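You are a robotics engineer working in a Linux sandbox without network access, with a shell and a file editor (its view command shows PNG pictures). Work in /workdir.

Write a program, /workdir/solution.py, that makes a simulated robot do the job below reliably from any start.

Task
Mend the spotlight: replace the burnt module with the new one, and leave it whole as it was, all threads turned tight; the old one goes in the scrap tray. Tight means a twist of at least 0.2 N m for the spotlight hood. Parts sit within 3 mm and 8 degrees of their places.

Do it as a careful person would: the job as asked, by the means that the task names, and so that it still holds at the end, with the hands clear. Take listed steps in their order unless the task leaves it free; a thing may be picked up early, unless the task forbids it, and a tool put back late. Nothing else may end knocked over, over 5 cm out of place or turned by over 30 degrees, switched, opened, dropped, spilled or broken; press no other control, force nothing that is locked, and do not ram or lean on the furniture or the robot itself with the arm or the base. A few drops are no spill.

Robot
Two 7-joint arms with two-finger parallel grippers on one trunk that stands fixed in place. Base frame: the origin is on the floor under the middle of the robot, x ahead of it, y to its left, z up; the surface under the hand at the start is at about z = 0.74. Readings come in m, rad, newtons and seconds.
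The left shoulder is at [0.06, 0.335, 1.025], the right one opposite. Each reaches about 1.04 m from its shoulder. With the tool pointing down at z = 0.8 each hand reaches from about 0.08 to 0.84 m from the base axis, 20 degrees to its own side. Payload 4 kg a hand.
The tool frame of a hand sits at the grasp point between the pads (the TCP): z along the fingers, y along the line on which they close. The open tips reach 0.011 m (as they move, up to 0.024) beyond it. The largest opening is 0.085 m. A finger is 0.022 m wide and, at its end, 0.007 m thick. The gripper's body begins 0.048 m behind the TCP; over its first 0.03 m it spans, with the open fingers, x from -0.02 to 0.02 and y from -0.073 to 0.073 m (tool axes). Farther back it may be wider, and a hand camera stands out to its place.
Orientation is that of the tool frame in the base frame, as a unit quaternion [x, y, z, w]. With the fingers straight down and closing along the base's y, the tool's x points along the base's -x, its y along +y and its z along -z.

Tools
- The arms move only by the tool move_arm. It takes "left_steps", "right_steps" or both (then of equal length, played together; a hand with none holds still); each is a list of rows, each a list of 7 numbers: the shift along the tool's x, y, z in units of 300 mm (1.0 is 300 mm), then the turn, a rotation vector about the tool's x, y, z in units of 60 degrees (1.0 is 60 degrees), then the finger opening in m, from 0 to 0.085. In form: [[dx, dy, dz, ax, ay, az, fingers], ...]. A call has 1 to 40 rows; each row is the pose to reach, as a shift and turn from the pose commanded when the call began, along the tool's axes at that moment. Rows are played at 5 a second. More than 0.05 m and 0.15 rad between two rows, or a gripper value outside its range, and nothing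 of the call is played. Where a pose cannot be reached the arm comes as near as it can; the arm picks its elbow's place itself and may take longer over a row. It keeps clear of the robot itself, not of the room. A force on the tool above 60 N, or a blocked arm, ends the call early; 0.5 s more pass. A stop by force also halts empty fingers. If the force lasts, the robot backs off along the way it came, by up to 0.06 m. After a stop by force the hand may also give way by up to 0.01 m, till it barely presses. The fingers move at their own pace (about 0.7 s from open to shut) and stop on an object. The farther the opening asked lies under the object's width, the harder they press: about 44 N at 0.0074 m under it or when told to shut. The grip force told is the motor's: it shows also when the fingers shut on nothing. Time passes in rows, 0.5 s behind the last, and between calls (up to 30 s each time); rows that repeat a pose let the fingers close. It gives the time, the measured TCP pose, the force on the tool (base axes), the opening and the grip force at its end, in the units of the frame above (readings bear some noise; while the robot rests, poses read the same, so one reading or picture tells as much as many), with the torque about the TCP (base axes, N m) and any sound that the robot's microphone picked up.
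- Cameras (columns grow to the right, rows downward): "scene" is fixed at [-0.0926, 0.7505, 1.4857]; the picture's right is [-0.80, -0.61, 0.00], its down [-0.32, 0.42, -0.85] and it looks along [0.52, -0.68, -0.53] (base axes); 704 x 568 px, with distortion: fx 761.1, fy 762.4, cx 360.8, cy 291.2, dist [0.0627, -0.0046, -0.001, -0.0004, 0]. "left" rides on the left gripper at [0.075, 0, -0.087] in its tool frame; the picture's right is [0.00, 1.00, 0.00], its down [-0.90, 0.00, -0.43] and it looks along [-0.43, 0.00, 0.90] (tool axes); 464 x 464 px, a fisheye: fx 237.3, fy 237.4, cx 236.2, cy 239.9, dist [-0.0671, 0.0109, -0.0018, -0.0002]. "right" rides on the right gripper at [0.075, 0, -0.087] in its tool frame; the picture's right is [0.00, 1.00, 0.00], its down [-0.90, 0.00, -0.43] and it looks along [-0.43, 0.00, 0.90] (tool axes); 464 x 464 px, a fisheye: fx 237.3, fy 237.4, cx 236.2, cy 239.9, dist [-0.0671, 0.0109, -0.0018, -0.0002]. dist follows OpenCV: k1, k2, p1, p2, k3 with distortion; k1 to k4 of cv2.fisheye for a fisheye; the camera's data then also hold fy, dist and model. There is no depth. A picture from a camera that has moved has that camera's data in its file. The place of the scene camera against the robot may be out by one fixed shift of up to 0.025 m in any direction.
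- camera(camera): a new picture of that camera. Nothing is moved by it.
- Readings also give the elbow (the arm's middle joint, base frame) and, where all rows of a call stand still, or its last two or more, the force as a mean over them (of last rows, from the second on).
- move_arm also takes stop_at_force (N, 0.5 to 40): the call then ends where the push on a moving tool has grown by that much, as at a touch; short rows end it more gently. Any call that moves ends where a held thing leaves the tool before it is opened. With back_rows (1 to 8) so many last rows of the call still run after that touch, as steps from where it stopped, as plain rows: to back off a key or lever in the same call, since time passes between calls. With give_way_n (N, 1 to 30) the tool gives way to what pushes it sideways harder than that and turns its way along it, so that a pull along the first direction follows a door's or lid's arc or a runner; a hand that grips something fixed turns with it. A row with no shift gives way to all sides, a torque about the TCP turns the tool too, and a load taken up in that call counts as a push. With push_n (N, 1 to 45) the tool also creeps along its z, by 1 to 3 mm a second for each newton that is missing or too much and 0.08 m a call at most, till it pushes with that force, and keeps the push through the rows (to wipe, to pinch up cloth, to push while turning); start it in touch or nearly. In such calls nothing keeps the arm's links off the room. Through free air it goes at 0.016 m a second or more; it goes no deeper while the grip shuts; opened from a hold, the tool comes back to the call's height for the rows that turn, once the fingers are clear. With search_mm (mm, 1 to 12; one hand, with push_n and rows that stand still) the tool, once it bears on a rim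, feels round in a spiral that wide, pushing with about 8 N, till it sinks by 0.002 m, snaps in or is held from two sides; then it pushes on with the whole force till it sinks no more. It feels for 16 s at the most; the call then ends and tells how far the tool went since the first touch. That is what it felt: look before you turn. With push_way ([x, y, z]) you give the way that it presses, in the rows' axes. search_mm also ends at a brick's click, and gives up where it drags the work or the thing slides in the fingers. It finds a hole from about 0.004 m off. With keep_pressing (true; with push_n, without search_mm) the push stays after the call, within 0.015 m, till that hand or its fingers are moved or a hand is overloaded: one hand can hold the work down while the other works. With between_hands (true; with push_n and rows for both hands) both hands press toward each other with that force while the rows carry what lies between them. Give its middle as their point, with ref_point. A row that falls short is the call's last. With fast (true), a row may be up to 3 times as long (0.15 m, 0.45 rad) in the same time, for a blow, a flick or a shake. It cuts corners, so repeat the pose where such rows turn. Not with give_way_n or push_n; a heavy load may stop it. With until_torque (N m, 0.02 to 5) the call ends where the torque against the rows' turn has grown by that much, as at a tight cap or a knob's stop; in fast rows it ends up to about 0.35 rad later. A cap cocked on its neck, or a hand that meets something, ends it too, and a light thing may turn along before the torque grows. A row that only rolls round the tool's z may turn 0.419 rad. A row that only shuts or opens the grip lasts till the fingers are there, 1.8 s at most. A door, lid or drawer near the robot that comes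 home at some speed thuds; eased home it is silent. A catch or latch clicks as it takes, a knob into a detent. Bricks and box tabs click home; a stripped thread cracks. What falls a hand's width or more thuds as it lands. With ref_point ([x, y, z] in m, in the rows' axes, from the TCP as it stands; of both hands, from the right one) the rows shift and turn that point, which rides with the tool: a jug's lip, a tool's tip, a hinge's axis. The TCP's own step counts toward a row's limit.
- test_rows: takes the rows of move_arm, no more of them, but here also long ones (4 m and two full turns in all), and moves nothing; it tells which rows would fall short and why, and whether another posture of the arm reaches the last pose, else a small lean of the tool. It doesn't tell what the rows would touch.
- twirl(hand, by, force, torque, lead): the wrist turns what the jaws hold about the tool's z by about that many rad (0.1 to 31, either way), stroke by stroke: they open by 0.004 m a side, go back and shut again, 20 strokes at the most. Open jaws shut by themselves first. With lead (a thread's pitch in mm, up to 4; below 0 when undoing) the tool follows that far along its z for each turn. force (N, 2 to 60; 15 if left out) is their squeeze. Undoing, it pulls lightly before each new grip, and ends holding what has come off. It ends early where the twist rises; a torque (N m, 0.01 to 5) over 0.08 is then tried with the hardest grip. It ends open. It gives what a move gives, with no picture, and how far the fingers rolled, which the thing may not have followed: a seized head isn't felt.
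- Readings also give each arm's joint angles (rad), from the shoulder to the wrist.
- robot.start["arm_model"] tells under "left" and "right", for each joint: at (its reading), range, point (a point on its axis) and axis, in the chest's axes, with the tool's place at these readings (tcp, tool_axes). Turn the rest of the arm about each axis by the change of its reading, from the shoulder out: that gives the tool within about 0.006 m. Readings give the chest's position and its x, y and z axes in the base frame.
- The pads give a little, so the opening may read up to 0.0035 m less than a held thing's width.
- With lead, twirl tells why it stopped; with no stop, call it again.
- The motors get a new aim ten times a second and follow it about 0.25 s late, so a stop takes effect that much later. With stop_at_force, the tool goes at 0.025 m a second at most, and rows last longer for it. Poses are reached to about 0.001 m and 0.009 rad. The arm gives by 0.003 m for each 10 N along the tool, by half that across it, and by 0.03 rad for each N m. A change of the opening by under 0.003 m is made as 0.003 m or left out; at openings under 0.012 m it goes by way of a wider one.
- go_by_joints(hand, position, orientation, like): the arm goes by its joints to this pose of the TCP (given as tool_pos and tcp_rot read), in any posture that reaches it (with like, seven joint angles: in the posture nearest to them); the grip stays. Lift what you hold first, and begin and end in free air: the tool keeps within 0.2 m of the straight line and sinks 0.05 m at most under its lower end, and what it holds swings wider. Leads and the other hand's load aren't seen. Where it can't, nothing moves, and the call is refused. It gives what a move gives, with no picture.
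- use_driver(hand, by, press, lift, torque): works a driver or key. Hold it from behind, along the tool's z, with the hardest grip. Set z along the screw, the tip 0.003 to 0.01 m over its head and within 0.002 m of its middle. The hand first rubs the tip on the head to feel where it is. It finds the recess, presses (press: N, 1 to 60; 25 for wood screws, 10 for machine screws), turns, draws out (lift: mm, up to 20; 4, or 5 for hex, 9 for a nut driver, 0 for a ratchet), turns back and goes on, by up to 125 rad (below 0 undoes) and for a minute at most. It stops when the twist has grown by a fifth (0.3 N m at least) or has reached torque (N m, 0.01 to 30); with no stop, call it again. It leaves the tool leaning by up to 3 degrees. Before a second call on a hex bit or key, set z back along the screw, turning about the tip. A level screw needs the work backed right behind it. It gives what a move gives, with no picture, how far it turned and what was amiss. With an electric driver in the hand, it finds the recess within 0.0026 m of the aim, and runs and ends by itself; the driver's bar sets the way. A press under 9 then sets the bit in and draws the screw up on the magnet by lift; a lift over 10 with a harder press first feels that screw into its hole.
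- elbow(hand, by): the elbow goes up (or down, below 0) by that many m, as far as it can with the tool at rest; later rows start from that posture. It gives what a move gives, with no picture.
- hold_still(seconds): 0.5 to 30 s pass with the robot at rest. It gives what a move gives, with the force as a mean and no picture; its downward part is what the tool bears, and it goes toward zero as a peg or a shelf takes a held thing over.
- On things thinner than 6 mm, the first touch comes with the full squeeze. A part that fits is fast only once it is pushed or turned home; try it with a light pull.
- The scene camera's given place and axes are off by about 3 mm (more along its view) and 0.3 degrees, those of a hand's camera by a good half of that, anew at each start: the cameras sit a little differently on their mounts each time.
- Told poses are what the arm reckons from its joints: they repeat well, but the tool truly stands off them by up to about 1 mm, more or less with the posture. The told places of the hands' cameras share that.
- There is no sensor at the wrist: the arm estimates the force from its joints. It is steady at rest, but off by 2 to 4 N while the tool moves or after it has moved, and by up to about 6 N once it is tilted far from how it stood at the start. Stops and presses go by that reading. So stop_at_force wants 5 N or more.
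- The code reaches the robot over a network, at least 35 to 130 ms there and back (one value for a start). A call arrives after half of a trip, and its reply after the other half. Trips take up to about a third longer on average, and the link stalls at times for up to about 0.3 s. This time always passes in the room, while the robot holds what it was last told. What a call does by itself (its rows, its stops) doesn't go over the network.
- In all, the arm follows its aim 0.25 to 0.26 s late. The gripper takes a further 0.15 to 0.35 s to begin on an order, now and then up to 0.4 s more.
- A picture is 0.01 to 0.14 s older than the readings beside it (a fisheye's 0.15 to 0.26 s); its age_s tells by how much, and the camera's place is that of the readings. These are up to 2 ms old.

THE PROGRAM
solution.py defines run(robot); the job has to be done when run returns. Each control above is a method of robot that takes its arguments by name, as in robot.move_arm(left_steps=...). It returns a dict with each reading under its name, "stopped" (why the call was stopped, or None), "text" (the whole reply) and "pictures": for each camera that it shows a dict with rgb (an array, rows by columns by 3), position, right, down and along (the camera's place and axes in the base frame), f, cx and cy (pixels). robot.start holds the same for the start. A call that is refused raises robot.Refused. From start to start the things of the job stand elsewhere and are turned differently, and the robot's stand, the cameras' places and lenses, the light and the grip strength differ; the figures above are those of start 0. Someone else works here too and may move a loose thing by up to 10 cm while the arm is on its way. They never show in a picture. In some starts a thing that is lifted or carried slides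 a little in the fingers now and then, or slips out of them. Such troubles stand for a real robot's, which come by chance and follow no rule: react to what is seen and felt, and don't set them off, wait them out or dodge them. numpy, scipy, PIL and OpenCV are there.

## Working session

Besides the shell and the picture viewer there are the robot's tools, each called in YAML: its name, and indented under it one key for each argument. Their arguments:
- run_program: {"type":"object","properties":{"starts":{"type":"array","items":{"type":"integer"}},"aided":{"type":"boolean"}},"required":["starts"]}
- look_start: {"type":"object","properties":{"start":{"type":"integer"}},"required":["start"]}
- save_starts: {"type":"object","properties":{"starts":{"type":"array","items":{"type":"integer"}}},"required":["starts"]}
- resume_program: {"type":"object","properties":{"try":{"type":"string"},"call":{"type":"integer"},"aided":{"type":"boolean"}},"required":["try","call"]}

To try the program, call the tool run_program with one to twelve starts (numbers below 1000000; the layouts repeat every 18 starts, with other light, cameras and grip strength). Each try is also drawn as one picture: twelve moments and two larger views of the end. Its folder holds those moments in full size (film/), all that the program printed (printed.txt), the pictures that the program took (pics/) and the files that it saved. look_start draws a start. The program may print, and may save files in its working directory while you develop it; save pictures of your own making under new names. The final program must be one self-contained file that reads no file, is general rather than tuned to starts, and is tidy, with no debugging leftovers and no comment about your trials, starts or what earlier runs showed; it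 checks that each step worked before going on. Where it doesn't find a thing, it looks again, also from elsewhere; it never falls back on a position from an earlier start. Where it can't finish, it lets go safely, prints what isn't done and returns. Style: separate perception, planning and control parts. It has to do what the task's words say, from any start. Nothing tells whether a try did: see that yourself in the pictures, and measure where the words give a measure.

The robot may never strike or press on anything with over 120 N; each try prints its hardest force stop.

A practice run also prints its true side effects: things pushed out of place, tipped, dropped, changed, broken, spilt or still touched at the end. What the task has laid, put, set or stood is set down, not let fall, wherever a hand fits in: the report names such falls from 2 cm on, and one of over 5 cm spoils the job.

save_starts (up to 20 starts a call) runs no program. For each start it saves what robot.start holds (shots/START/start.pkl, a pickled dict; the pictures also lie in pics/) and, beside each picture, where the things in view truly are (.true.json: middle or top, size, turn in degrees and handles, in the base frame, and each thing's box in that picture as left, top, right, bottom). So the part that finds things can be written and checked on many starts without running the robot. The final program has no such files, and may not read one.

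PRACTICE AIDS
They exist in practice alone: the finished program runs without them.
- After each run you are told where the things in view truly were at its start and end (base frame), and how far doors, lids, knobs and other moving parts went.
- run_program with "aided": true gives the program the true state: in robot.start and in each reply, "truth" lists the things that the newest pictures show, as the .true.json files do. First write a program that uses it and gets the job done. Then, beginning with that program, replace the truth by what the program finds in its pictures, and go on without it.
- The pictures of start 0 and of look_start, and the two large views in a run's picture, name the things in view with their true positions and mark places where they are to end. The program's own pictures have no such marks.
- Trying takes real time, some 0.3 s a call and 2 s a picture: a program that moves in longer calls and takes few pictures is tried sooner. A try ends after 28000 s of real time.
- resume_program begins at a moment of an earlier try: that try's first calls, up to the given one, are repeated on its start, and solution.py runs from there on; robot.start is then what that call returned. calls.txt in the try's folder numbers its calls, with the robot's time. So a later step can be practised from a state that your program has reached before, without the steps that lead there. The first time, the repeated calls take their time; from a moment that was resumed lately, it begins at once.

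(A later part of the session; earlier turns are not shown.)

run_program:
  starts: [100,101,102,103,104,105,106,107,108,109]

```text
start 100: the program ran to its end; ended at 821 s after 401 calls; force stops 0; side effects: none; picture: runs/037_start100/film.png
truly, at the start (base frame, m): spotlight body middle [0.682, 0.032, 0.777], turned -93.0 degrees; module middle [0.737, -0.116, 0.747], turned -115.0 degrees; spotlight lens middle [0.649, 0.034, 0.844], turned -93.0 degrees; spotlight hood middle [0.649, 0.034, 0.827], turned -93.0 degrees; scrap tray top [0.757, 0.232, 0.744], turned -60.0 degrees; scrap tray middle [0.757, 0.232, 0.756], turned -60.0 degrees
truly, at the end (base frame, m): spotlight body middle [0.693, 0.022, 0.777], turned -95.0 degrees; spotlight lens middle [0.661, 0.025, 0.844], turned -92.0 degrees; spotlight hood middle [0.66, 0.025, 0.827], turned -96.0 degrees; burnt module middle [0.754, 0.228, 0.751], turned 151.0 degrees; scrap tray top [0.757, 0.232, 0.744], turned -60.0 degrees; yellow lamp middle [0.54, -0.77, 0.792], turned -90.0 degrees; long divider middle [0.407, -0.85, 0.773], turned -90.0 degrees
Interrupted: the lamp did not turn with its hood.
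The spotlight is mended, and the burnt module is in the scrap tray.

start 101: the program ran to its end; ended at 1086 s after 503 calls; force stops 0; side effects: none; picture: runs/037_start101/film.png
truly, at the start (base frame, m): spotlight body middle [0.743, 0.112, 0.777], turned -69.0 degrees; module middle [0.682, -0.094, 0.747], turned -40.0 degrees; spotlight lens middle [0.711, 0.1, 0.844], turned -69.0 degrees; spotlight hood middle [0.711, 0.1, 0.827], turned -69.0 degrees; scrap tray top [0.669, 0.312, 0.744], turned -60.0 degrees; scrap tray middle [0.669, 0.312, 0.756], turned -60.0 degrees
truly, at the end (base frame, m): spotlight body middle [0.75, 0.103, 0.777], turned -80.0 degrees; spotlight lens middle [0.718, 0.096, 0.844], turned -111.0 degrees; spotlight hood middle [0.717, 0.097, 0.827], turned -68.0 degrees; burnt module middle [0.665, 0.306, 0.751], turned -56.0 degrees; scrap tray top [0.67, 0.312, 0.744], turned -60.0 degrees; yellow lamp middle [0.54, -0.77, 0.792], turned -90.0 degrees; scrap tray middle [0.67, 0.312, 0.756], turned -60.0 degrees
Interrupted: the left hand did not get to [0.53  0.05  0.825].
Interrupted: the left hand did not get to [0.694 0.106 0.858].
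The spotlight is mended, and the burnt module is in the scrap tray.

start 102: the program ran to its end; ended at 656 s after 319 calls; force stops 0; side effects: none; picture: runs/037_start102/film.png
truly, at the start (base frame, m): spotlight body middle [0.669, -0.139, 0.777], turned -118.0 degrees; module middle [0.477, -0.265, 0.747], turned -60.0 degrees; spotlight lens middle [0.639, -0.124, 0.844], turned -118.0 degrees; spotlight hood middle [0.639, -0.124, 0.827], turned -118.0 degrees; scrap tray top [0.807, 0.187, 0.744], turned -105.0 degrees
truly, at the end (base frame, m): spotlight body middle [0.669, -0.134, 0.777], turned -110.0 degrees; spotlight lens middle [0.639, -0.123, 0.844], turned -111.0 degrees; spotlight hood middle [0.637, -0.123, 0.827], turned 16.0 degrees; burnt module middle [0.801, 0.184, 0.751], turned -74.0 degrees; scrap tray top [0.808, 0.187, 0.744], turned -105.0 degrees
The spotlight is mended, and the burnt module is in the scrap tray.

start 103: the program ran to its end; ended at 683 s after 314 calls; force stops 0; side effects: none; picture: runs/037_start103/film.png
truly, at the start (base frame, m): spotlight body middle [0.512, -0.009, 0.777], turned -102.0 degrees; module middle [0.614, -0.251, 0.747], turned 7.0 degrees; spotlight lens middle [0.479, -0.002, 0.844], turned -102.0 degrees; spotlight hood middle [0.479, -0.002, 0.827], turned -102.0 degrees; scrap tray top [0.5, 0.163, 0.744], turned -98.0 degrees; scrap tray middle [0.5, 0.163, 0.756], turned -98.0 degrees; leaflet middle [0.803, -0.087, 0.873], turned -80.0 degrees
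truly, at the end (base frame, m): spotlight body middle [0.514, -0.018, 0.777], turned -110.0 degrees; spotlight hood middle [0.483, -0.006, 0.827], turned -76.0 degrees; burnt module middle [0.498, 0.159, 0.751], turned 176.0 degrees; scrap tray top [0.5, 0.163, 0.744], turned -98.0 degrees; scrap tray middle [0.5, 0.163, 0.756], turned -98.0 degrees
The spotlight is mended, and the burnt module is in the scrap tray.

start 104: the program ran to its end; ended at 612 s after 286 calls; force stops 0; side effects: none; picture: runs/037_start104/film.png
truly, at the start (base frame, m): spotlight body middle [0.526, -0.075, 0.777], turned -157.0 degrees; module middle [0.721, -0.149, 0.747], turned 31.0 degrees; spotlight lens middle [0.513, -0.044, 0.844], turned -157.0 degrees; spotlight hood middle [0.513, -0.044, 0.827], turned -157.0 degrees; scrap tray top [0.639, 0.159, 0.744], turned -91.0 degrees; scrap tray middle [0.639, 0.159, 0.756], turned -91.0 degrees; leaflet middle [0.874, -0.04, 0.873], turned -91.0 degrees
truly, at the end (base frame, m): spotlight body middle [0.526, -0.075, 0.777], turned -158.0 degrees; spotlight lens middle [0.514, -0.045, 0.844], turned -169.0 degrees; spotlight hood middle [0.513, -0.044, 0.827], turned -34.0 degrees; burnt module middle [0.634, 0.156, 0.751], turned -165.0 degrees; scrap tray top [0.639, 0.159, 0.744], turned -91.0 degrees
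The spotlight is mended, and the burnt module is in the scrap tray.

start 105: the program ran to its end; ended at 617 s after 285 calls; force stops 0; side effects: none; picture: runs/037_start105/film.png
truly, at the start (base frame, m): spotlight body middle [0.647, -0.011, 0.777], turned -48.0 degrees; module middle [0.57, -0.181, 0.747], turned 85.0 degrees; spotlight lens middle [0.622, -0.034, 0.844], turned -48.0 degrees; spotlight hood middle [0.622, -0.034, 0.827], turned -48.0 degrees; scrap tray top [0.616, 0.321, 0.744], turned -84.0 degrees; scrap tray middle [0.616, 0.321, 0.756], turned -84.0 degrees
truly, at the end (base frame, m): spotlight body middle [0.645, -0.008, 0.777], turned -48.0 degrees; spotlight lens middle [0.621, -0.029, 0.844], turned -47.0 degrees; spotlight hood middle [0.62, -0.031, 0.827], turned -47.0 degrees; burnt module middle [0.613, 0.316, 0.751], turned -33.0 degrees; scrap tray top [0.616, 0.321, 0.744], turned -84.0 degrees; scrap tray middle [0.616, 0.321, 0.756], turned -84.0 degrees; yellow lamp middle [0.44, -0.82, 0.792], turned -90.0 degrees; red lamp middle [0.516, -0.82, 0.792], turned -90.0 degrees
The spotlight is mended, and the burnt module is in the scrap tray.

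start 106: the program ran to its end; ended at 655 s after 326 calls; force stops 0; side effects: none; picture: runs/037_start106/film.png
truly, at the start (base frame, m): spotlight body middle [0.566, -0.049, 0.777], turned -64.0 degrees; module middle [0.661, -0.198, 0.747], turned 82.0 degrees; spotlight lens middle [0.536, -0.064, 0.844], turned -64.0 degrees; spotlight hood middle [0.536, -0.064, 0.827], turned -64.0 degrees; scrap tray top [0.727, 0.171, 0.744], turned -98.0 degrees; leaflet middle [0.834, -0.14, 0.873], turned -82.0 degrees; scrap tray middle [0.727, 0.171, 0.756], turned -98.0 degrees
truly, at the end (base frame, m): spotlight body middle [0.566, -0.047, 0.777], turned -63.0 degrees; spotlight lens middle [0.537, -0.062, 0.844], turned -62.0 degrees; spotlight hood middle [0.536, -0.062, 0.827], turned 54.0 degrees; burnt module middle [0.726, 0.168, 0.751], turned -60.0 degrees; scrap tray top [0.727, 0.171, 0.744], turned -98.0 degrees
The spotlight is mended, and the burnt module is in the scrap tray.

start 107: the program ran to its end; ended at 660 s after 309 calls; force stops 0; side effects: none; picture: runs/037_start107/film.png
truly, at the start (base frame, m): spotlight body middle [0.635, -0.034, 0.777], turned -103.0 degrees; module middle [0.495, -0.183, 0.747], turned -26.0 degrees; spotlight lens middle [0.602, -0.026, 0.844], turned -103.0 degrees; spotlight hood middle [0.602, -0.026, 0.827], turned -103.0 degrees; scrap tray top [0.681, 0.23, 0.744], turned -126.0 degrees; scrap tray middle [0.681, 0.23, 0.756], turned -126.0 degrees
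truly, at the end (base frame, m): spotlight body middle [0.632, -0.035, 0.777], turned -101.0 degrees; spotlight lens middle [0.6, -0.03, 0.844], turned -79.0 degrees; spotlight hood middle [0.599, -0.029, 0.827], turned 20.0 degrees; burnt module middle [0.677, 0.224, 0.751], turned -76.0 degrees; scrap tray top [0.681, 0.23, 0.744], turned -126.0 degrees
The spotlight is mended, and the burnt module is in the scrap tray.

start 108: the program ran to its end; ended at 557 s after 258 calls; force stops 0; side effects: none; picture: runs/037_start108/film.png
truly, at the start (base frame, m): spotlight body middle [0.549, -0.031, 0.777], turned -18.0 degrees; module middle [0.564, -0.197, 0.747], turned 76.0 degrees; spotlight lens middle [0.538, -0.063, 0.844], turned -18.0 degrees; spotlight hood middle [0.538, -0.063, 0.827], turned -18.0 degrees; scrap tray top [0.548, 0.182, 0.744], turned -100.0 degrees; scrap tray middle [0.548, 0.182, 0.756], turned -100.0 degrees
truly, at the end (base frame, m): spotlight body middle [0.548, -0.03, 0.777], turned -19.0 degrees; spotlight lens middle [0.538, -0.062, 0.844], turned -99.0 degrees; spotlight hood middle [0.537, -0.062, 0.827], turned 132.0 degrees; burnt module middle [0.547, 0.181, 0.751], turned -41.0 degrees; scrap tray top [0.548, 0.182, 0.744], turned -100.0 degrees; scrap tray middle [0.548, 0.182, 0.756], turned -100.0 degrees
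The spotlight is mended, and the burnt module is in the scrap tray.

start 109: the program ran to its end; ended at 767 s after 363 calls; force stops 0; side effects: none; picture: runs/037_start109/film.png
truly, at the start (base frame, m): spotlight body middle [0.584, 0.048, 0.777], turned -39.0 degrees; module middle [0.541, -0.113, 0.747], turned -22.0 degrees; spotlight lens middle [0.563, 0.022, 0.844], turned -39.0 degrees; spotlight hood middle [0.563, 0.022, 0.827], turned -39.0 degrees; scrap tray top [0.582, 0.285, 0.744], turned -52.0 degrees; scrap tray middle [0.582, 0.285, 0.756], turned -52.0 degrees
truly, at the end (base frame, m): spotlight body middle [0.58, 0.049, 0.777], turned -37.0 degrees; burnt module middle [0.58, 0.283, 0.751], turned 8.0 degrees; scrap tray top [0.582, 0.285, 0.744], turned -52.0 degrees; scrap tray middle [0.582, 0.285, 0.756], turned -52.0 degrees; yellow lamp middle [0.44, -0.82, 0.792], turned -90.0 degrees; red lamp middle [0.516, -0.82, 0.792], turned -90.0 degrees
Interrupted: the hood slipped in the fingers.
The spotlight is mended, and the burnt module is in the scrap tray.
```

```bash
cd /workdir && ls runs | tail -30 && diff solution.py dev/old/solution_037.py && echo same && wc -l solution.py
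```

```text
029_start92
030_start47
030_start92
031_start63
031_start92
032_start73
032_start76
032_start79
032_start82
032_start85
032_start88
033_start79
034_start79
035_start79
036_start10
036_start17
036_start28
036_start29
036_start63
036_start79
037_start100
037_start101
037_start102
037_start103
037_start104
037_start105
037_start106
037_start107
037_start108
037_start109
same
1784 solution.py
```

View /workdir/runs/037_start109/film.png

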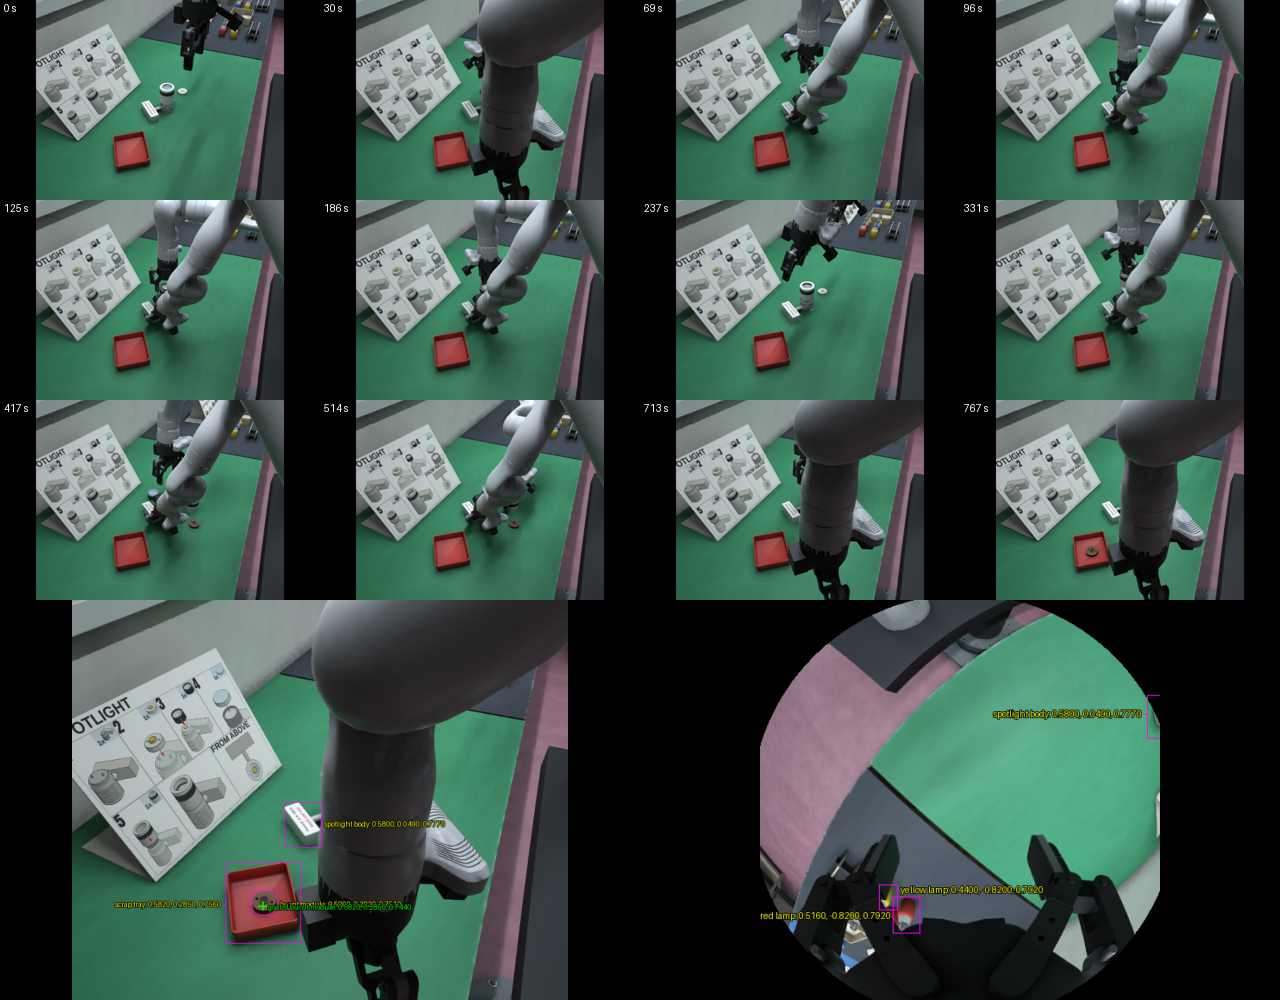

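View /workdir/runs/037_start103/film.png

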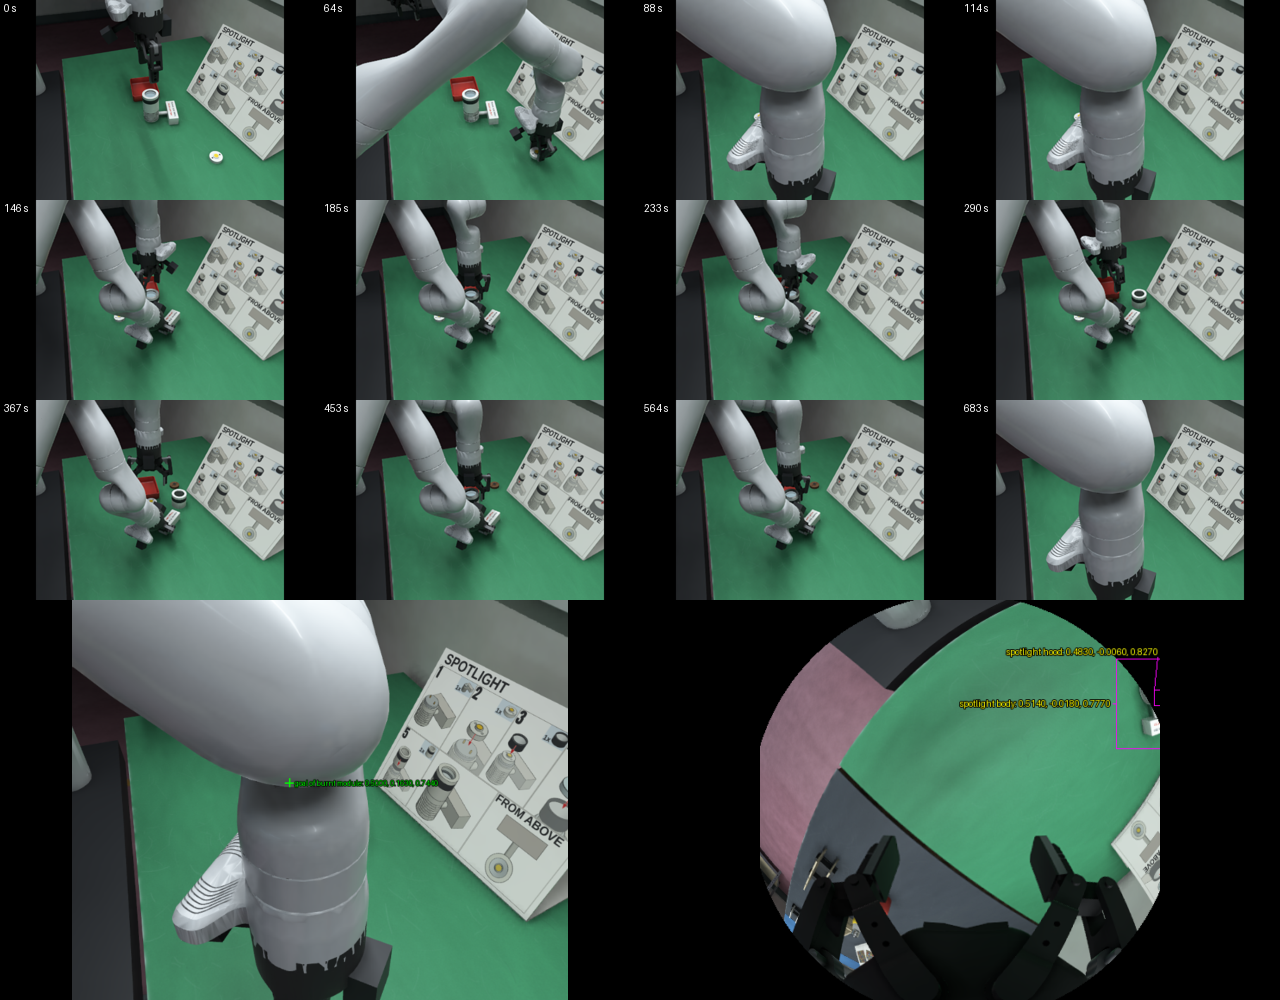

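```bash
cd /workdir && for s in 100 101 102 103 104 105 106 107 108 109; do echo == $s; cat runs/037_start$s/printed.txt | tail -8; ls runs/037_start$s/pics | grep png | tail -8 | tr '\n' ' '; echo; done; cat dev/show.py
```

```text
== 100
Interrupted: the lamp did not turn with its hood.
The spotlight is mended, and the burnt module is in the scrap tray.
427_left.png 429_left.png 432_left.png 436_left.png 438_left.png 441_left.png 443_left.png 446_left.png 
== 101
Interrupted: the left hand did not get to [0.53  0.05  0.825].
Interrupted: the left hand did not get to [0.694 0.106 0.858].
The spotlight is mended, and the burnt module is in the scrap tray.
529_left.png 534_left.png 536_left.png 539_left.png 541_left.png 544_left.png 546_left.png 554_left.png 
== 102
The spotlight is mended, and the burnt module is in the scrap tray.
341_left.png 343_left.png 345_left.png 350_left.png 352_left.png 355_left.png 357_left.png 360_left.png 
== 103
The spotlight is mended, and the burnt module is in the scrap tray.
334_left.png 336_left.png 338_left.png 342_left.png 344_left.png 348_left.png 350_left.png 353_left.png 
== 104
The spotlight is mended, and the burnt module is in the scrap tray.
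305_left.png 307_left.png 309_left.png 313_left.png 316_left.png 319_left.png 321_left.png 324_left.png 
== 105
The spotlight is mended, and the burnt module is in the scrap tray.
303_right.png 306_right.png 311_left.png 315_left.png 318_left.png 321_left.png 323_left.png 326_left.png 
== 106
The spotlight is mended, and the burnt module is in the scrap tray.
346_right.png 348_right.png 353_left.png 358_left.png 360_left.png 363_left.png 365_left.png 369_left.png 
== 107
The spotlight is mended, and the burnt module is in the scrap tray.
331_right.png 333_right.png 337_left.png 341_left.png 344_left.png 347_left.png 349_left.png 352_left.png 
== 108
The spotlight is mended, and the burnt module is in the scrap tray.
270_right.png 273_right.png 281_left.png 286_left.png 288_left.png 291_left.png 293_left.png 296_left.png 
== 109
Interrupted: the hood slipped in the fingers.
The spotlight is mended, and the burnt module is in the scrap tray.
382_right.png 384_right.png 393_left.png 397_left.png 399_left.png 402_left.png 405_left.png 408_left.png 
# usage: show.py out cols scale crop run:n,n,n ...
import sys,glob,os,pickle
from PIL import Image,ImageDraw
out,cols,scale,crop=sys.argv[1],int(sys.argv[2]),float(sys.argv[3]),eval(sys.argv[4])
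ims=[]
for a in sys.argv[5:]:
    run,ns=a.split(':'); r='/workdir/runs/'+run
    L=pickle.load(open(r+'/log.pkl','rb'))
    F=sorted((x for x in glob.glob(r+'/pics/*.png') if not os.path.basename(x).startswith('000') and 'scene' not in x),key=lambda x:int(os.path.basename(x).split('_')[0]))
    for n in ns.split(','):
        if '-' in n: lo,hi=map(int,n.split('-'))
        else: lo=hi=int(n)
        for e,f in zip(L,F):
            if lo<=e['n']<=hi:
                m=Image.open(f).convert('RGB')
                if crop: m=m.crop(crop)
                m=m.resize((int(m.width*scale),int(m.height*scale)),Image.LANCZOS)
                ImageDraw.Draw(m).text((3,3),f"{run} #{e['n']} {e['cam'][0]} {'/'.join(e['tag'].split('/')[-2:])}",fill=(255,255,0)); ims.append(m)
w,h=ims[0].size; W=Image.new('RGB',(w*min(cols,len(ims)),h*((len(ims)+cols-1)//cols)))
for i,m in enumerate(ims): W.paste(m,(w*(i%cols),h*(i//cols)))
W.save(out)
```

```bash
cd /workdir && cat dev/src/e_job.py
```

```text
# ======================================================================================================
# The job
# ======================================================================================================

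ATTEMPTS = 12
LOOKOUTS = (0.54, 0.18, rad(18)), (0.36, 0.17, 0.0), (0.50, 0.42, rad(12))    # x, y to the arm's own side, lean
STROKES = 14
TIGHT = 0.2               # N m: the twist that is asked for
SNUG, HOME = 0.3, 0.7     # N m: the twist that the hood takes near the end of its thread, and at the end
OVERTURN = rad(14)        # more than the hood gives when the lamp is turned by it against its thread
WIND_UP = rad(6)          # what the wrist and the pads give under a firm twist
ASKEW = rad(10)           # how far the lamp may be left off the heading that it is to have
# Where a part is offered to its seat, try by try: x and y in mm and a turn in degrees.
NUDGES = [(0, 0, 0), (0, 0, 0), (1, 0, 0), (-1, 0, 0), (0, 1, 0), (0, -1, 0), (0, 0, 3), (0, 0, -3), (0, 0, 0)]


class Job:
    def __init__(self, robot):
        self.link = Link(robot)
        self.arms = self.link.arms
        self.bench = None
        self.worker = self.holder = None
        self.first_heading = self.working_heading = None
        self.slid = np.zeros(3)    # how far the lamp has been slid from its place
        self.holding = self.opened = self.tight = self.scrapped = False

    @property
    def mended(self):
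        return self.opened and self.tight and self.bench.stack == [BODY, NEW, OPTICS, HOOD]

    @property
    def turned(self):
        return self.first_heading is not None and abs(wrap(self.bench.lamp.heading - self.first_heading)) > ASKEW

    @property
    def displaced(self):
        return np.linalg.norm(self.slid) > 0.015

    def left_to_do(self):
        replaced = self.bench is not None and NEW in self.bench.stack
        steps = [("replace the module", replaced), ("close the lamp and tighten its hood", self.mended),
                 ("put the lamp back as it stood", not (self.turned or self.displaced)),
                 ("put the burnt module in the tray", self.scrapped)]
        return [step for step, done in steps if not done]

    def attempt(self):
        """Take stock, and do what is left of the job."""
        if not self.opened:
            self.find_things()
        elif not self.scrapped:
            self.inspect()
            self.find_loose_parts()
        if not self.mended:
            self.make_ready()
            self.mend()
            self.release_lamp()
        if self.turned:
            self.turn_lamp(self.first_heading)
        if not self.scrapped:
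            self.scrap()
        if self.displaced:
            self.slide_lamp(-self.slid)

    # Looking ------------------------------------------------------------------------------------------

    def survey(self):
        """Yield the views of the table so far, each time from one more pair of places."""
        views = []
        for x, y, lean in LOOKOUTS:
            waiting = list(self.arms.values())
            for arm in 2 * waiting:
                if arm in waiting:
                    with suppress(Trouble):
                        arm.take_posture(Pose(np.array([x, y * arm.side.sign, 1.03]), 0.0, lean))
                        waiting.remove(arm)
            views += [arm.look() for arm in self.arms.values()]
            yield views

    def find_things(self):
        for views in self.survey():
            lamp, tray, module = find_lamp(views), find_tray(views, *WORKSPACE), find_loose(views, NEW, *WORKSPACE)
            if lamp and tray and module is not None:
                break
        if not (lamp and tray):
            raise Trouble("the lamp and the tray were not both found")
        self.bench = Bench(lamp, tray, [BODY, OLD, OPTICS, HOOD], {}, self.link.failed)
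        if module is None:
            self.find_loose_parts()
        else:
            self.bench.places[NEW] = module
            self.bench.bare, self.bench.border = map_table(views, self.bench.posts())
        side, self.working_heading = self.bench.choose_roles()
        self.worker, self.holder = self.arms[side], self.arms[OTHER[side]]

    def find_loose_parts(self):
        """Look at all that stands on the table besides the lamp and the tray, and stand up what has fallen over."""
        bench = self.bench
        known = [bench.places.pop(part) for part in bench.loose]
        self.withdraw()
        *_, views = self.survey()
        bench.tray = find_tray(views, *WORKSPACE) or bench.tray
        beside_lamp = list(bench.lamp.axis + circle(0.045, 0.0, bench.lamp.heading + rad([60, 120, 180, 240, 300])))
        found, visited = [], []
        while bench.missing:
            places = [place for place in find_strays(views, bench.posts()) + known + beside_lamp
                      if bench.has_room(place, 0.0) and all(apart(place, other) > 0.02 for other in visited)]
            if not places:
                break
            visited.append(places[0])
            stacked = [OPTICS] * (REFLECTOR in bench.missing and LENS in bench.missing)
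            fallen = self.examine(places[0], bench.missing + stacked)
            if fallen and bench.has_room(fallen.centre, -0.005):
                found.append(fallen)
                bench.places[fallen.part] = bench.ground(fallen.centre)
        bench.bare, bench.border = map_table(views, bench.posts())
        for fallen in found:
            self.stand_up(fallen)
        self.withdraw()
        if set(bench.missing) - {OLD}:
            raise Trouble("not found: " + ", ".join(part.name for part in bench.missing))

    def examine(self, place, parts, half=0.021):
        """Which of the parts lies near a place and how, or None."""
        options = [(15 * apart(point, place) + abs(side.stretch(Pose(point, 0.0)) - 0.45) - arm.calibrated, arm, point)
                   for side, arm in self.arms.items() for point in side.vantage_points(place)]
        if not options:
            return None
        cost, arm, point = min(options, key=lambda option: option[0])
        self.arms[OTHER[arm.side]].withdraw()
        may_lean = arm.calibrated or not self.bench.has_room(place, 0.035)
        return identify(self.circle(arm, point), parts, self.bench.ground(place), half, may_lean)

    def circle(self, arm, place):
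        """Views of a place from three sides."""
        poses = [arm.side.pose(at(place, TRAVEL), roll) for roll in rad([50, 170, 290])]
        if abs(poses[-1].yaw - arm.aim.yaw) < abs(poses[0].yaw - arm.aim.yaw):
            poses.reverse()
        views = []
        for pose in poses:
            arm.travel(pose, opening=0.085, roughly=True)
            views.append(arm.look())
        return views

    def calibrate_camera(self, views):
        foot = find_in_lamp(views, HOOD, self.bench.lamp.axis, 0.012, least=0.4)
        if foot is None:
            return
        offset, misfit = calibrate(views, foot)
        if misfit < 0.001:
            self.worker.camera_offset, self.worker.calibrated = offset, True
            for view in views:
                view.correct(offset)

    def inspect(self):
        """See where the lamp stands and which part is on top of it.  Return whether that part is seated."""
        bench = self.bench
        for attempt in range(4):
            views = self.circle(self.worker, bench.lamp.axis)
            if not self.worker.calibrated:
                self.calibrate_camera(views)
            found = find_top(views, bench.lamp.axis)
            lamp = found and find_lamp_under(views, *found)
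            if self.worker.calibrated and lamp:
                break
            axis = None if found else find_moved_lamp(views, bench.stack[-1], bench.lamp.axis)
            if axis is not None:
                bench.lamp = replace(bench.lamp, axis=axis)
                if not self.opened:
                    raise Trouble("the lamp has been moved")
        else:
            raise Trouble("the lamp could not be made out")
        top, foot = found
        bench.lamp = lamp
        bench.note_top(top, foot)
        self.track(views)
        return -0.006 < foot[2] - top.seat < top.play and apart(foot, lamp.axis) < 0.003

    def track(self, views):
        """Take note of the loose parts, and of the shut lamp, if the views show them in a new place."""
        bench = self.bench
        if HOOD in bench.stack and not self.holding and find_in_lamp(views, HOOD, bench.lamp.axis, 0.012) is None:
            axis = find_moved_lamp(views, HOOD, bench.lamp.axis)
            if axis is not None:
                bench.lamp = replace(bench.lamp, axis=axis)
        for part in bench.loose:
            if find_loose(views, part, bench.places[part], 0.012) is None:
                foot = find_loose(views, part, bench.places[part], 0.12, least=0.75)
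                if bench.admits(foot):
                    bench.places[part] = bench.ground(foot)

    def sight(self, arm, part):
        """Look at a loose part and note its place.  Return the view and how far the part was from its old place."""
        view, before = arm.look(), self.bench.places[part]
        foot = find_loose([view], part, before, 0.015)
        if foot is None:
            arm.travel(arm.aim.level(max(TRAVEL, arm.aim.position[2])))
            view = arm.look()
            foot = find_loose([view], part, before, 0.14)
            if not self.bench.admits(foot):
                raise Trouble(f"the {part.name} is not where it was")
        self.bench.places[part] = fit_rims([view], part, self.bench.ground(foot))
        self.track([view])
        return view, apart(self.bench.places[part], before)

    # Handling -----------------------------------------------------------------------------------------

    def straddle(self, arm, part, pose):
        """Come down with the open fingers on either side of a part."""
        arm.travel(pose.level(max(pose.position[2] + 0.045, self.bench.safe_height)), opening=part.opening)
        if arm.feel(pose.position[2] - arm.aim.position[2], force=10):
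            raise arm.failure(pose, f"the fingers met something on their way to the {part.name}")

    def grip(self, arm, part):
        arm.set_fingers(part.squeeze)
        if not arm.holds(2 * part.radius):
            raise Trouble(f"the fingers did not close on the {part.name}")

    def pick_up(self, arm, part, for_lamp=False):
        """Take a loose part, looking on the way whether it is still there.  For the lamp it is taken upright."""
        bench, holes = self.bench, None
        for attempt in range(8):
            foot = bench.places[part]
            cost, pose = (bench.best_grasp(arm.side, part, foot, arm.aim, upright=for_lamp) if holes is None
                          else bench.keyed_grasp(arm.side, holes, arm.aim))
            if cost > 10 or for_lamp and not bench.leads_to_lamp(arm.side, part, foot):
                raise Trouble(f"the {part.name} lies where the {arm.side.name} hand cannot take it")
            hover = pose.level(max(foot[2] + part.height + 0.05, bench.safe_height))
            if attempt and arm.is_at(hover, tolerance=0.012):
                self.straddle(arm, part, pose)
                if self.sight(arm, part)[1] < 0.004 and arm.is_at(pose):
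                    break
            else:
                arm.travel(hover, opening=part.opening)
                view, moved = self.sight(arm, part)
                keyed = for_lamp and part is NEW and moved < 0.012
                holes = find_holes(view, bench.places[part]) if keyed else None
        else:
            raise arm.failure(pose, f"the {part.name} did not stay in its place")
        self.grip(arm, part)
        arm.note_part(part, fit_rims([arm.look()], part, bench.places.pop(part), 0.005))

    def carry(self, arm, goal, floor=TABLE):
        way = self.bench.route(arm.side, arm.part, arm.aim, goal, floor)
        arm.go(way[0], step=0.01)
        arm.go(*way[1:], pause=False)

    def set_down(self, arm, opening=None):
        """Lower the held part till it stands, and let go of it.  Return whether nothing was in the way."""
        part, ground = arm.part, self.bench.ground(arm.foot)
        for attempt in range(2):
            arm.lower(ground[2])
            if arm.foot[2] < ground[2] + 0.004:
                self.bench.places[part] = at(arm.foot, ground[2])
                arm.release(opening or part.opening, self.bench.ceiling + 0.05)
                return True
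        return False

    def park(self, arm, future=None):
        """Put the held part on the table, where it can be taken again."""
        bench, taker = self.bench, self.worker.side
        if arm.part is OLD:
            future, taker = future or bench.moving(Lamp(bench.lamp.axis, self.first_heading)), bench.tray_side
        self.track([arm.look()])
        for attempt in range(4):
            self.carry(arm, bench.parking(arm.side, arm.part, arm.aim, future or bench, taker))
            self.track([arm.look()])
            if bench.has_room(arm.foot, 0.055) and self.set_down(arm):
                return
            bench.rule_out(arm.foot)
        raise Trouble(f"something was in the way wherever the {arm.part.name} was to go")

    def shift(self, part, future):
        """Move a loose part to a better place, with the hand that reaches it best."""
        def cost(arm):
            return (self.bench.best_grasp(arm.side, part, self.bench.places[part], arm.aim)[0]
                    + 0.3 * (arm is self.holder))

        arm = min(self.arms.values(), key=cost)
        self.arms[OTHER[arm.side]].withdraw()
        self.pick_up(arm, part)
        self.park(arm, future)
        if arm is self.holder:
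            arm.withdraw()

    def stand_up(self, fallen):
        """Tip a fallen part till it stands upright.  The burnt module only has to lie flat or in the tray."""
        bench, part = self.bench, fallen.part
        for attempt in range(6):
            bench.places[part] = bench.ground(fallen.centre)
            if fallen.tilt == 0 or part is OLD and (fallen.tilt == np.pi or bench.tray.contains(fallen.centre)):
                return
            expected = self.tip(fallen)
            fallen = self.examine(expected.centre, [part], 0.048)
            if fallen is None:
                raise Trouble(f"the {part.name} has rolled away")
            if 0 < fallen.tilt < np.pi and fallen.axis @ expected.axis < 0:
                fallen = replace(fallen, axis=-fallen.axis)
        raise Trouble(f"the {part.name} does not stand up")

    def tip(self, fallen):
        """Take a fallen part and put it on free table, tipped towards upright.  Return how it was let go of."""
        bench, part = self.bench, fallen.part
        side, pose, lean = bench.tipping_grasp(fallen)
        arm = self.arms[side]
        self.arms[OTHER[side]].withdraw()
        self.straddle(arm, part, pose)
        self.grip(arm, part)
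        arm.note_part(part, fallen.centre)
        bench.places.pop(part, None)
        goal = bench.tipping_place(side, lean)
        self.carry(arm, replace(goal, lean=pose.lean), floor=TRAY_RIM)
        self.carry(arm, goal, floor=TRAY_RIM)
        for attempt in range(3):
            if arm.position[2] > TABLE + 0.05 or not attempt:
                arm.feel(TABLE + 0.01 - arm.aim.position[2])
        expected = Fallen(part, arm.foot, goal.frame @ pose.frame.T @ fallen.axis)
        arm.release(part.opening, TRAVEL)
        arm.go(replace(arm.aim, lean=0.0))
        return expected

    def withdraw(self):
        for arm in self.arms.values():
            arm.withdraw()

    # The lamp as a whole ------------------------------------------------------------------------------

    def make_ready(self):
        """Clear the way, bring the lamp within reach, turn its box towards the holding hand and hold it."""
        bench, side = self.bench, self.worker.side
        future = bench.at_work(side, self.working_heading)
        for part in bench.loose:
            if future.is_in_the_way(part) or part is not OLD and not future.is_handy(side, part, bench.places[part]):
                self.shift(part, future)
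        self.holder.withdraw()
        if not self.opened and side.pull(bench.lamp.axis).any():
            self.slide_lamp(side.pull(bench.lamp.axis))
        seated = self.inspect()
        if self.first_heading is None:
            self.first_heading = bench.lamp.heading
        if seated and HOOD in bench.stack and abs(wrap(self.working_heading - bench.lamp.heading)) > rad(4):
            self.turn_lamp(self.working_heading)
        self.hold_lamp()

    def clear_way(self, lamp):
        """Move the loose parts away that the lamp would meet on its way to a place and a heading."""
        future = self.bench.moving(lamp)
        for part in self.bench.loose:
            if future.is_in_the_way(part):
                self.shift(part, future)
        self.holder.withdraw()

    def lean_over_lamp(self):
        """Look at the shut lamp with the hand leaning out to it, and note its place.  Return the grasp of its hood."""
        arm, bench, moved = self.worker, self.bench, np.inf
        for attempt in range(4):
            pose = arm.side.grasp(HOOD, at(bench.lamp.axis, HOOD.seat), lean=SLIDING_LEAN)
            if moved < 0.012:
                return pose
            arm.travel(pose.level(TRAVEL + 0.03), opening=HOOD.opening)
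            axis = find_moved_lamp([arm.look()], HOOD, bench.lamp.axis)
            if axis is None:
                break
            moved, bench.lamp = apart(axis, bench.lamp.axis), replace(bench.lamp, axis=axis)
        raise Trouble("the lamp is not where it was")

    def slide_lamp(self, shift):
        """Slide the shut lamp on the table by its hood."""
        arm, bench = self.worker, self.bench
        self.clear_way(replace(bench.lamp, axis=bench.lamp.axis + shift))
        pose = self.lean_over_lamp()
        goal = bench.lamp.axis + shift
        self.straddle(arm, HOOD, pose)
        self.grip(arm, HOOD)
        arm.move(pose.shifted(shift), step=0.005, stop_at_force=25)
        moved = at(arm.position - pose.position, 0.0)
        self.slid, bench.lamp = self.slid + moved, replace(bench.lamp, axis=bench.lamp.axis + moved)
        arm.release(HOOD.opening, TRAVEL)
        self.lean_over_lamp()
        if apart(bench.lamp.axis, goal) > 0.01:
            raise Trouble("the lamp did not slide all the way")

    def turn_lamp(self, heading):
        """Turn the shut lamp on the table by its hood.  A tightened hood is last turned the way of its thread."""
        arm, bench = self.worker, self.bench
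        turn = wrap(heading - bench.lamp.heading)
        overturn = OVERTURN * (self.tight and turn > 0)
        self.clear_way(replace(bench.lamp, heading=bench.lamp.heading + turn + overturn))
        pose = arm.side.grasp(HOOD, at(bench.lamp.axis, HOOD.seat), np.mean(ROLLS)).turned(-turn / 2)
        self.straddle(arm, HOOD, pose)
        self.grip(arm, HOOD)
        self.tight = self.tight and not overturn
        arm.go(pose.turned(turn + overturn), turn=0.1)
        if overturn:
            self.tight = arm.press_and_turn_on(overturn + WIND_UP) > TIGHT
        arm.release(HOOD.opening, TRAVEL)
        self.inspect()
        if abs(wrap(heading - bench.lamp.heading)) > ASKEW:
            raise Trouble("the lamp did not turn with its hood")

    def hold_lamp(self):
        arm, lamp = self.holder, self.bench.lamp
        self.worker.travel(self.worker.side.pose(at(lamp.axis, TRAVEL), np.mean(STROKE)))
        pose = arm.side.hold(lamp)
        arm.travel(pose.backed(0.07), opening=HOLD_OPENING)
        foot = find_in_lamp([self.worker.look()], self.bench.stack[-1], lamp.axis, 0.004)
        if foot is None:
            raise Trouble("the lamp has been moved")
        self.holding = True
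        if arm.move(pose, step=0.005, stop_at_force=12):
            raise Trouble("the fingers met something on their way to the lamp's box")
        arm.set_fingers(0.0)
        if not arm.holds(BOX_WIDTH):
            raise Trouble("the fingers did not close on the lamp's box")
        self.bench.taken = arm.side.spheres(pose, BOX_WIDTH)

    def release_lamp(self):
        arm = self.holder
        arm.open_fingers(HOLD_OPENING)
        self.holding, self.bench.taken = False, None
        arm.go(arm.aim.backed(0.07), step=0.02)
        arm.withdraw()

    # Opening and closing ------------------------------------------------------------------------------

    def mend(self):
        """Take parts out down to the bare pins and put parts in up to the hood.  One that sits badly is redone."""
        bench = self.bench
        for step in range(16):
            seated = self.inspect()
            top = bench.stack[-1]
            if set(bench.missing) - {OLD}:
                raise Trouble("no longer in the lamp: " + ", ".join(part.name for part in bench.missing))
            if OLD in bench.stack or not seated or top is HOOD and not self.tight:
                self.take_out(top)
            elif top is not HOOD:
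                self.put_in(bench.next_part)
            else:
                return
        raise Trouble("the parts did not stay in their seats")

    def stroke_ends(self):
        """The yaws at which a stroke that loosens the hood begins and ends."""
        return sorted(self.worker.side.pose(self.bench.lamp.axis, roll).yaw for roll in STROKE)

    def take_out(self, part):
        arm, bench = self.worker, self.bench
        foot = bench.places[part]
        cost, pose = bench.best_grasp(arm.side, part, foot, arm.aim, upright=True)
        if cost > 10:
            raise Trouble(f"the {part.name} is out of reach")
        self.straddle(arm, part, replace(pose, yaw=self.stroke_ends()[0]) if part is HOOD else pose)
        self.grip(arm, part)
        if part is HOOD:
            self.unscrew(foot[2] - HOOD.seat)
        arm.note_part(part, arm.position - part.grip * UP)
        del bench.places[bench.stack.pop()]
        self.park(arm)

    def unscrew(self, risen):
        """Turn the gripped hood till it follows a light pull."""
        arm = self.worker
        self.opened, self.tight = True, False
        first, last = self.stroke_ends()
        rise = PITCH * (last - first) / (2 * np.pi)
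        for stroke in range(STROKES):
            arm.go(Pose(arm.aim.position + rise * UP, last))
            risen += rise
            if risen > THREAD_LENGTH - rise / 2:
                turned = arm.aim
                if not arm.feel(0.006, force=8):
                    return
                arm.move(turned)
            arm.open_fingers(REGRIP_OPENING)
            arm.go(replace(arm.aim, yaw=first))
            self.grip(arm, HOOD)
        raise Trouble("the hood does not come off")

    def put_in(self, part):
        arm, bench = self.worker, self.bench
        beneath = bench.stack[-1]
        target = at(bench.lamp.axis + bench.places[beneath], 0.0) / 2 + (beneath.top + 0.006) * UP
        self.pick_up(arm, part, for_lamp=True)
        if part is NEW:
            yaw = bench.seating_yaw(arm.side, arm.aim.yaw + bench.lamp.pins - find_holes(arm.look(), arm.foot))
        elif part is HOOD:
            yaw = self.stroke_ends()[1]
        else:
            yaw = bench.best_grasp(arm.side, part, at(target, part.seat), arm.aim, upright=True)[1].yaw
        self.carry(arm, Pose(at(target, part.seat + part.grip), yaw))
        self.seat(target, part.seat + THREAD_LENGTH * (part is HOOD))
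        bench.stack.append(part)
        if part is HOOD:
            self.screw_on()
        arm.release(part.opening, TRAVEL)

    def seat(self, target, rest):
        """Line the held part up at a target and lower it to the height at which it rests.  Where it stops short,
        try again a little to the side."""
        arm, part = self.worker, self.worker.part
        view = arm.look_at_part()
        for x, y, turn in NUDGES:
            yaw = arm.aim.yaw
            if part is NEW:
                yaw += wrap(self.bench.lamp.pins - find_holes(view, arm.foot), np.pi) + rad(turn)
            arm.settle(target + np.array([x, y, 0]) / 1000, yaw)
            arm.lower(rest, force=10 if part is NEW else 7)
            if arm.foot[2] < rest + (0.003 if part is HOOD else part.play):
                return
            gap = arm.foot[2] - rest
            arm.go(arm.aim.shifted((target[2] - arm.foot[2]) * UP), step=0.01)
            view = arm.look_at_part()
        if gap > 0.004:
            raise Trouble(f"the {part.name} does not go into its seat")
        arm.lower(rest)

    def screw_on(self):
        """Turn the held hood down its thread, and tighten it."""
        arm = self.worker
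        arm.part = None
        last, first = self.stroke_ends()
        start = Pose(at(self.bench.lamp.axis, HOOD.seat + HOOD.grip + THREAD_LENGTH / 2), first)
        for stroke in range(STROKES):
            sink = PITCH * (arm.aim.yaw - last) / (2 * np.pi)
            stopped = arm.move(Pose(arm.aim.position - sink * UP, last), turn=0.1, until_torque=0.4)
            arm.open_fingers(REGRIP_OPENING)
            arm.go(start)
            if not stopped:
                self.grip(arm, HOOD)
            elif self.tighten():
                self.tight = True
                return
        raise Trouble("the hood's thread does not take")

    def tighten(self):
        """Grip the hood and turn it on in small steps.  Return whether it got to the end of its thread, where the
        twist jumps, or stays high while the fingers slip.  It is counted from its reading with open fingers."""
        arm, twists = self.worker, [0.0]
        slack = np.mean([arm.turn_on() for step in range(4)])
        self.grip(arm, HOOD)
        while len(twists) <= 30 and np.mean(twists[-2:]) < HOME:
            twists.append(arm.turn_on() - slack)
        return np.mean(twists[-2:]) >= HOME or np.median(twists[-20:]) > SNUG

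    # Tidying up ---------------------------------------------------------------------------------------

    def scrap(self):
        bench = self.bench
        arm = self.arms[bench.tray_side]
        if OLD not in bench.loose:
            raise Trouble(f"the {OLD.name} was not found")
        if not bench.tray.contains(bench.places[OLD]):
            if bench.best_grasp(arm.side, OLD, bench.places[OLD], arm.aim)[0] > 10:
                self.shift(OLD, bench)
            self.arms[OTHER[arm.side]].withdraw()
            self.pick_up(arm, OLD)
            self.carry_to_tray(arm)
            if not self.set_down(arm, opening=0.054):
                raise Trouble("something is in the way in the tray")
            self.sight(arm, OLD)
        self.scrapped = bench.tray.contains(bench.places[OLD])
        if not self.scrapped:
            raise Trouble(f"the {OLD.name} is not in the tray")

    def carry_to_tray(self, arm):
        bench = self.bench
        for attempt in range(4):
            centre = bench.ground(bench.tray.centre)
            pose = bench.best_grasp(arm.side, OLD, centre, arm.aim)[1]
            if pose is None:
                raise Trouble("the tray is out of reach")
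            self.carry(arm, pose, floor=TRAY_RIM)
            tray = find_tray([arm.look()], centre, 0.12)
            if tray is None:
                raise Trouble("the tray is not where it was")
            bench.tray = tray
            if apart(tray.centre, centre) < 0.012:
                return
        raise Trouble("the tray did not stay in its place")

    def let_go(self):
        """Set down what is held and take both hands clear, the one on the lamp's box last."""
        for arm in sorted(self.arms.values(), key=lambda arm: arm is self.holder):
            with suppress(Trouble):
                if arm.part:
                    self.park(arm)
            with suppress(Trouble):
                if arm.part:
                    arm.feel(TABLE - arm.foot[2])
            with suppress(Trouble):
                if arm is self.holder and self.holding:
                    self.release_lamp()
                elif arm.aim.position[2] < TRAVEL:
                    arm.release(min(0.085, max(arm.opening, arm.width + 0.015)), TRAVEL)
                arm.withdraw()


def run(robot):
    job = Job(robot)
    for attempt in range(ATTEMPTS):
        try:
            job.attempt()
        except Trouble as trouble:
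            print(f"Interrupted: {trouble}.")
        job.let_go()
        if not job.left_to_do():
            print("The spotlight is mended, and the burnt module is in the scrap tray.")
            return
    print("Not done: " + "; ".join(job.left_to_do()) + ".")
```

```bash
cd /workdir && cat > dev/t40.py <<'E'
import sys,glob,os,json
import numpy as np
from PIL import Image,ImageDraw
run=sys.argv[1]; starts=sys.argv[3:]; out=sys.argv[2]
rows=[]
for s in starts:
    r=f'runs/{run}_start{s}'
    F=sorted(glob.glob(r+'/pics/*.png'),key=lambda x:int(os.path.basename(x).split('_')[0]))
    ims=[]
    for f in F[-12:]:
        m=Image.open(f).convert('RGB').crop((130,90,340,330)).resize((140,160),Image.LANCZOS)
        ImageDraw.Draw(m).text((2,2),s+' '+os.path.basename(f)[:5],fill=(255,255,0)); ims.append(m)
    rows.append(ims)
W=Image.new('RGB',(140*12,160*len(rows)))
for j,ims in enumerate(rows):
    for i,m in enumerate(ims): W.paste(m,(140*i,160*j))
W.save(out)
E
python3 dev/t40.py 037 /tmp/e1.png 100 101 102 103 104; python3 dev/t40.py 037 /tmp/e2.png 105 106 107 108 109
```

```text
(no output)
```

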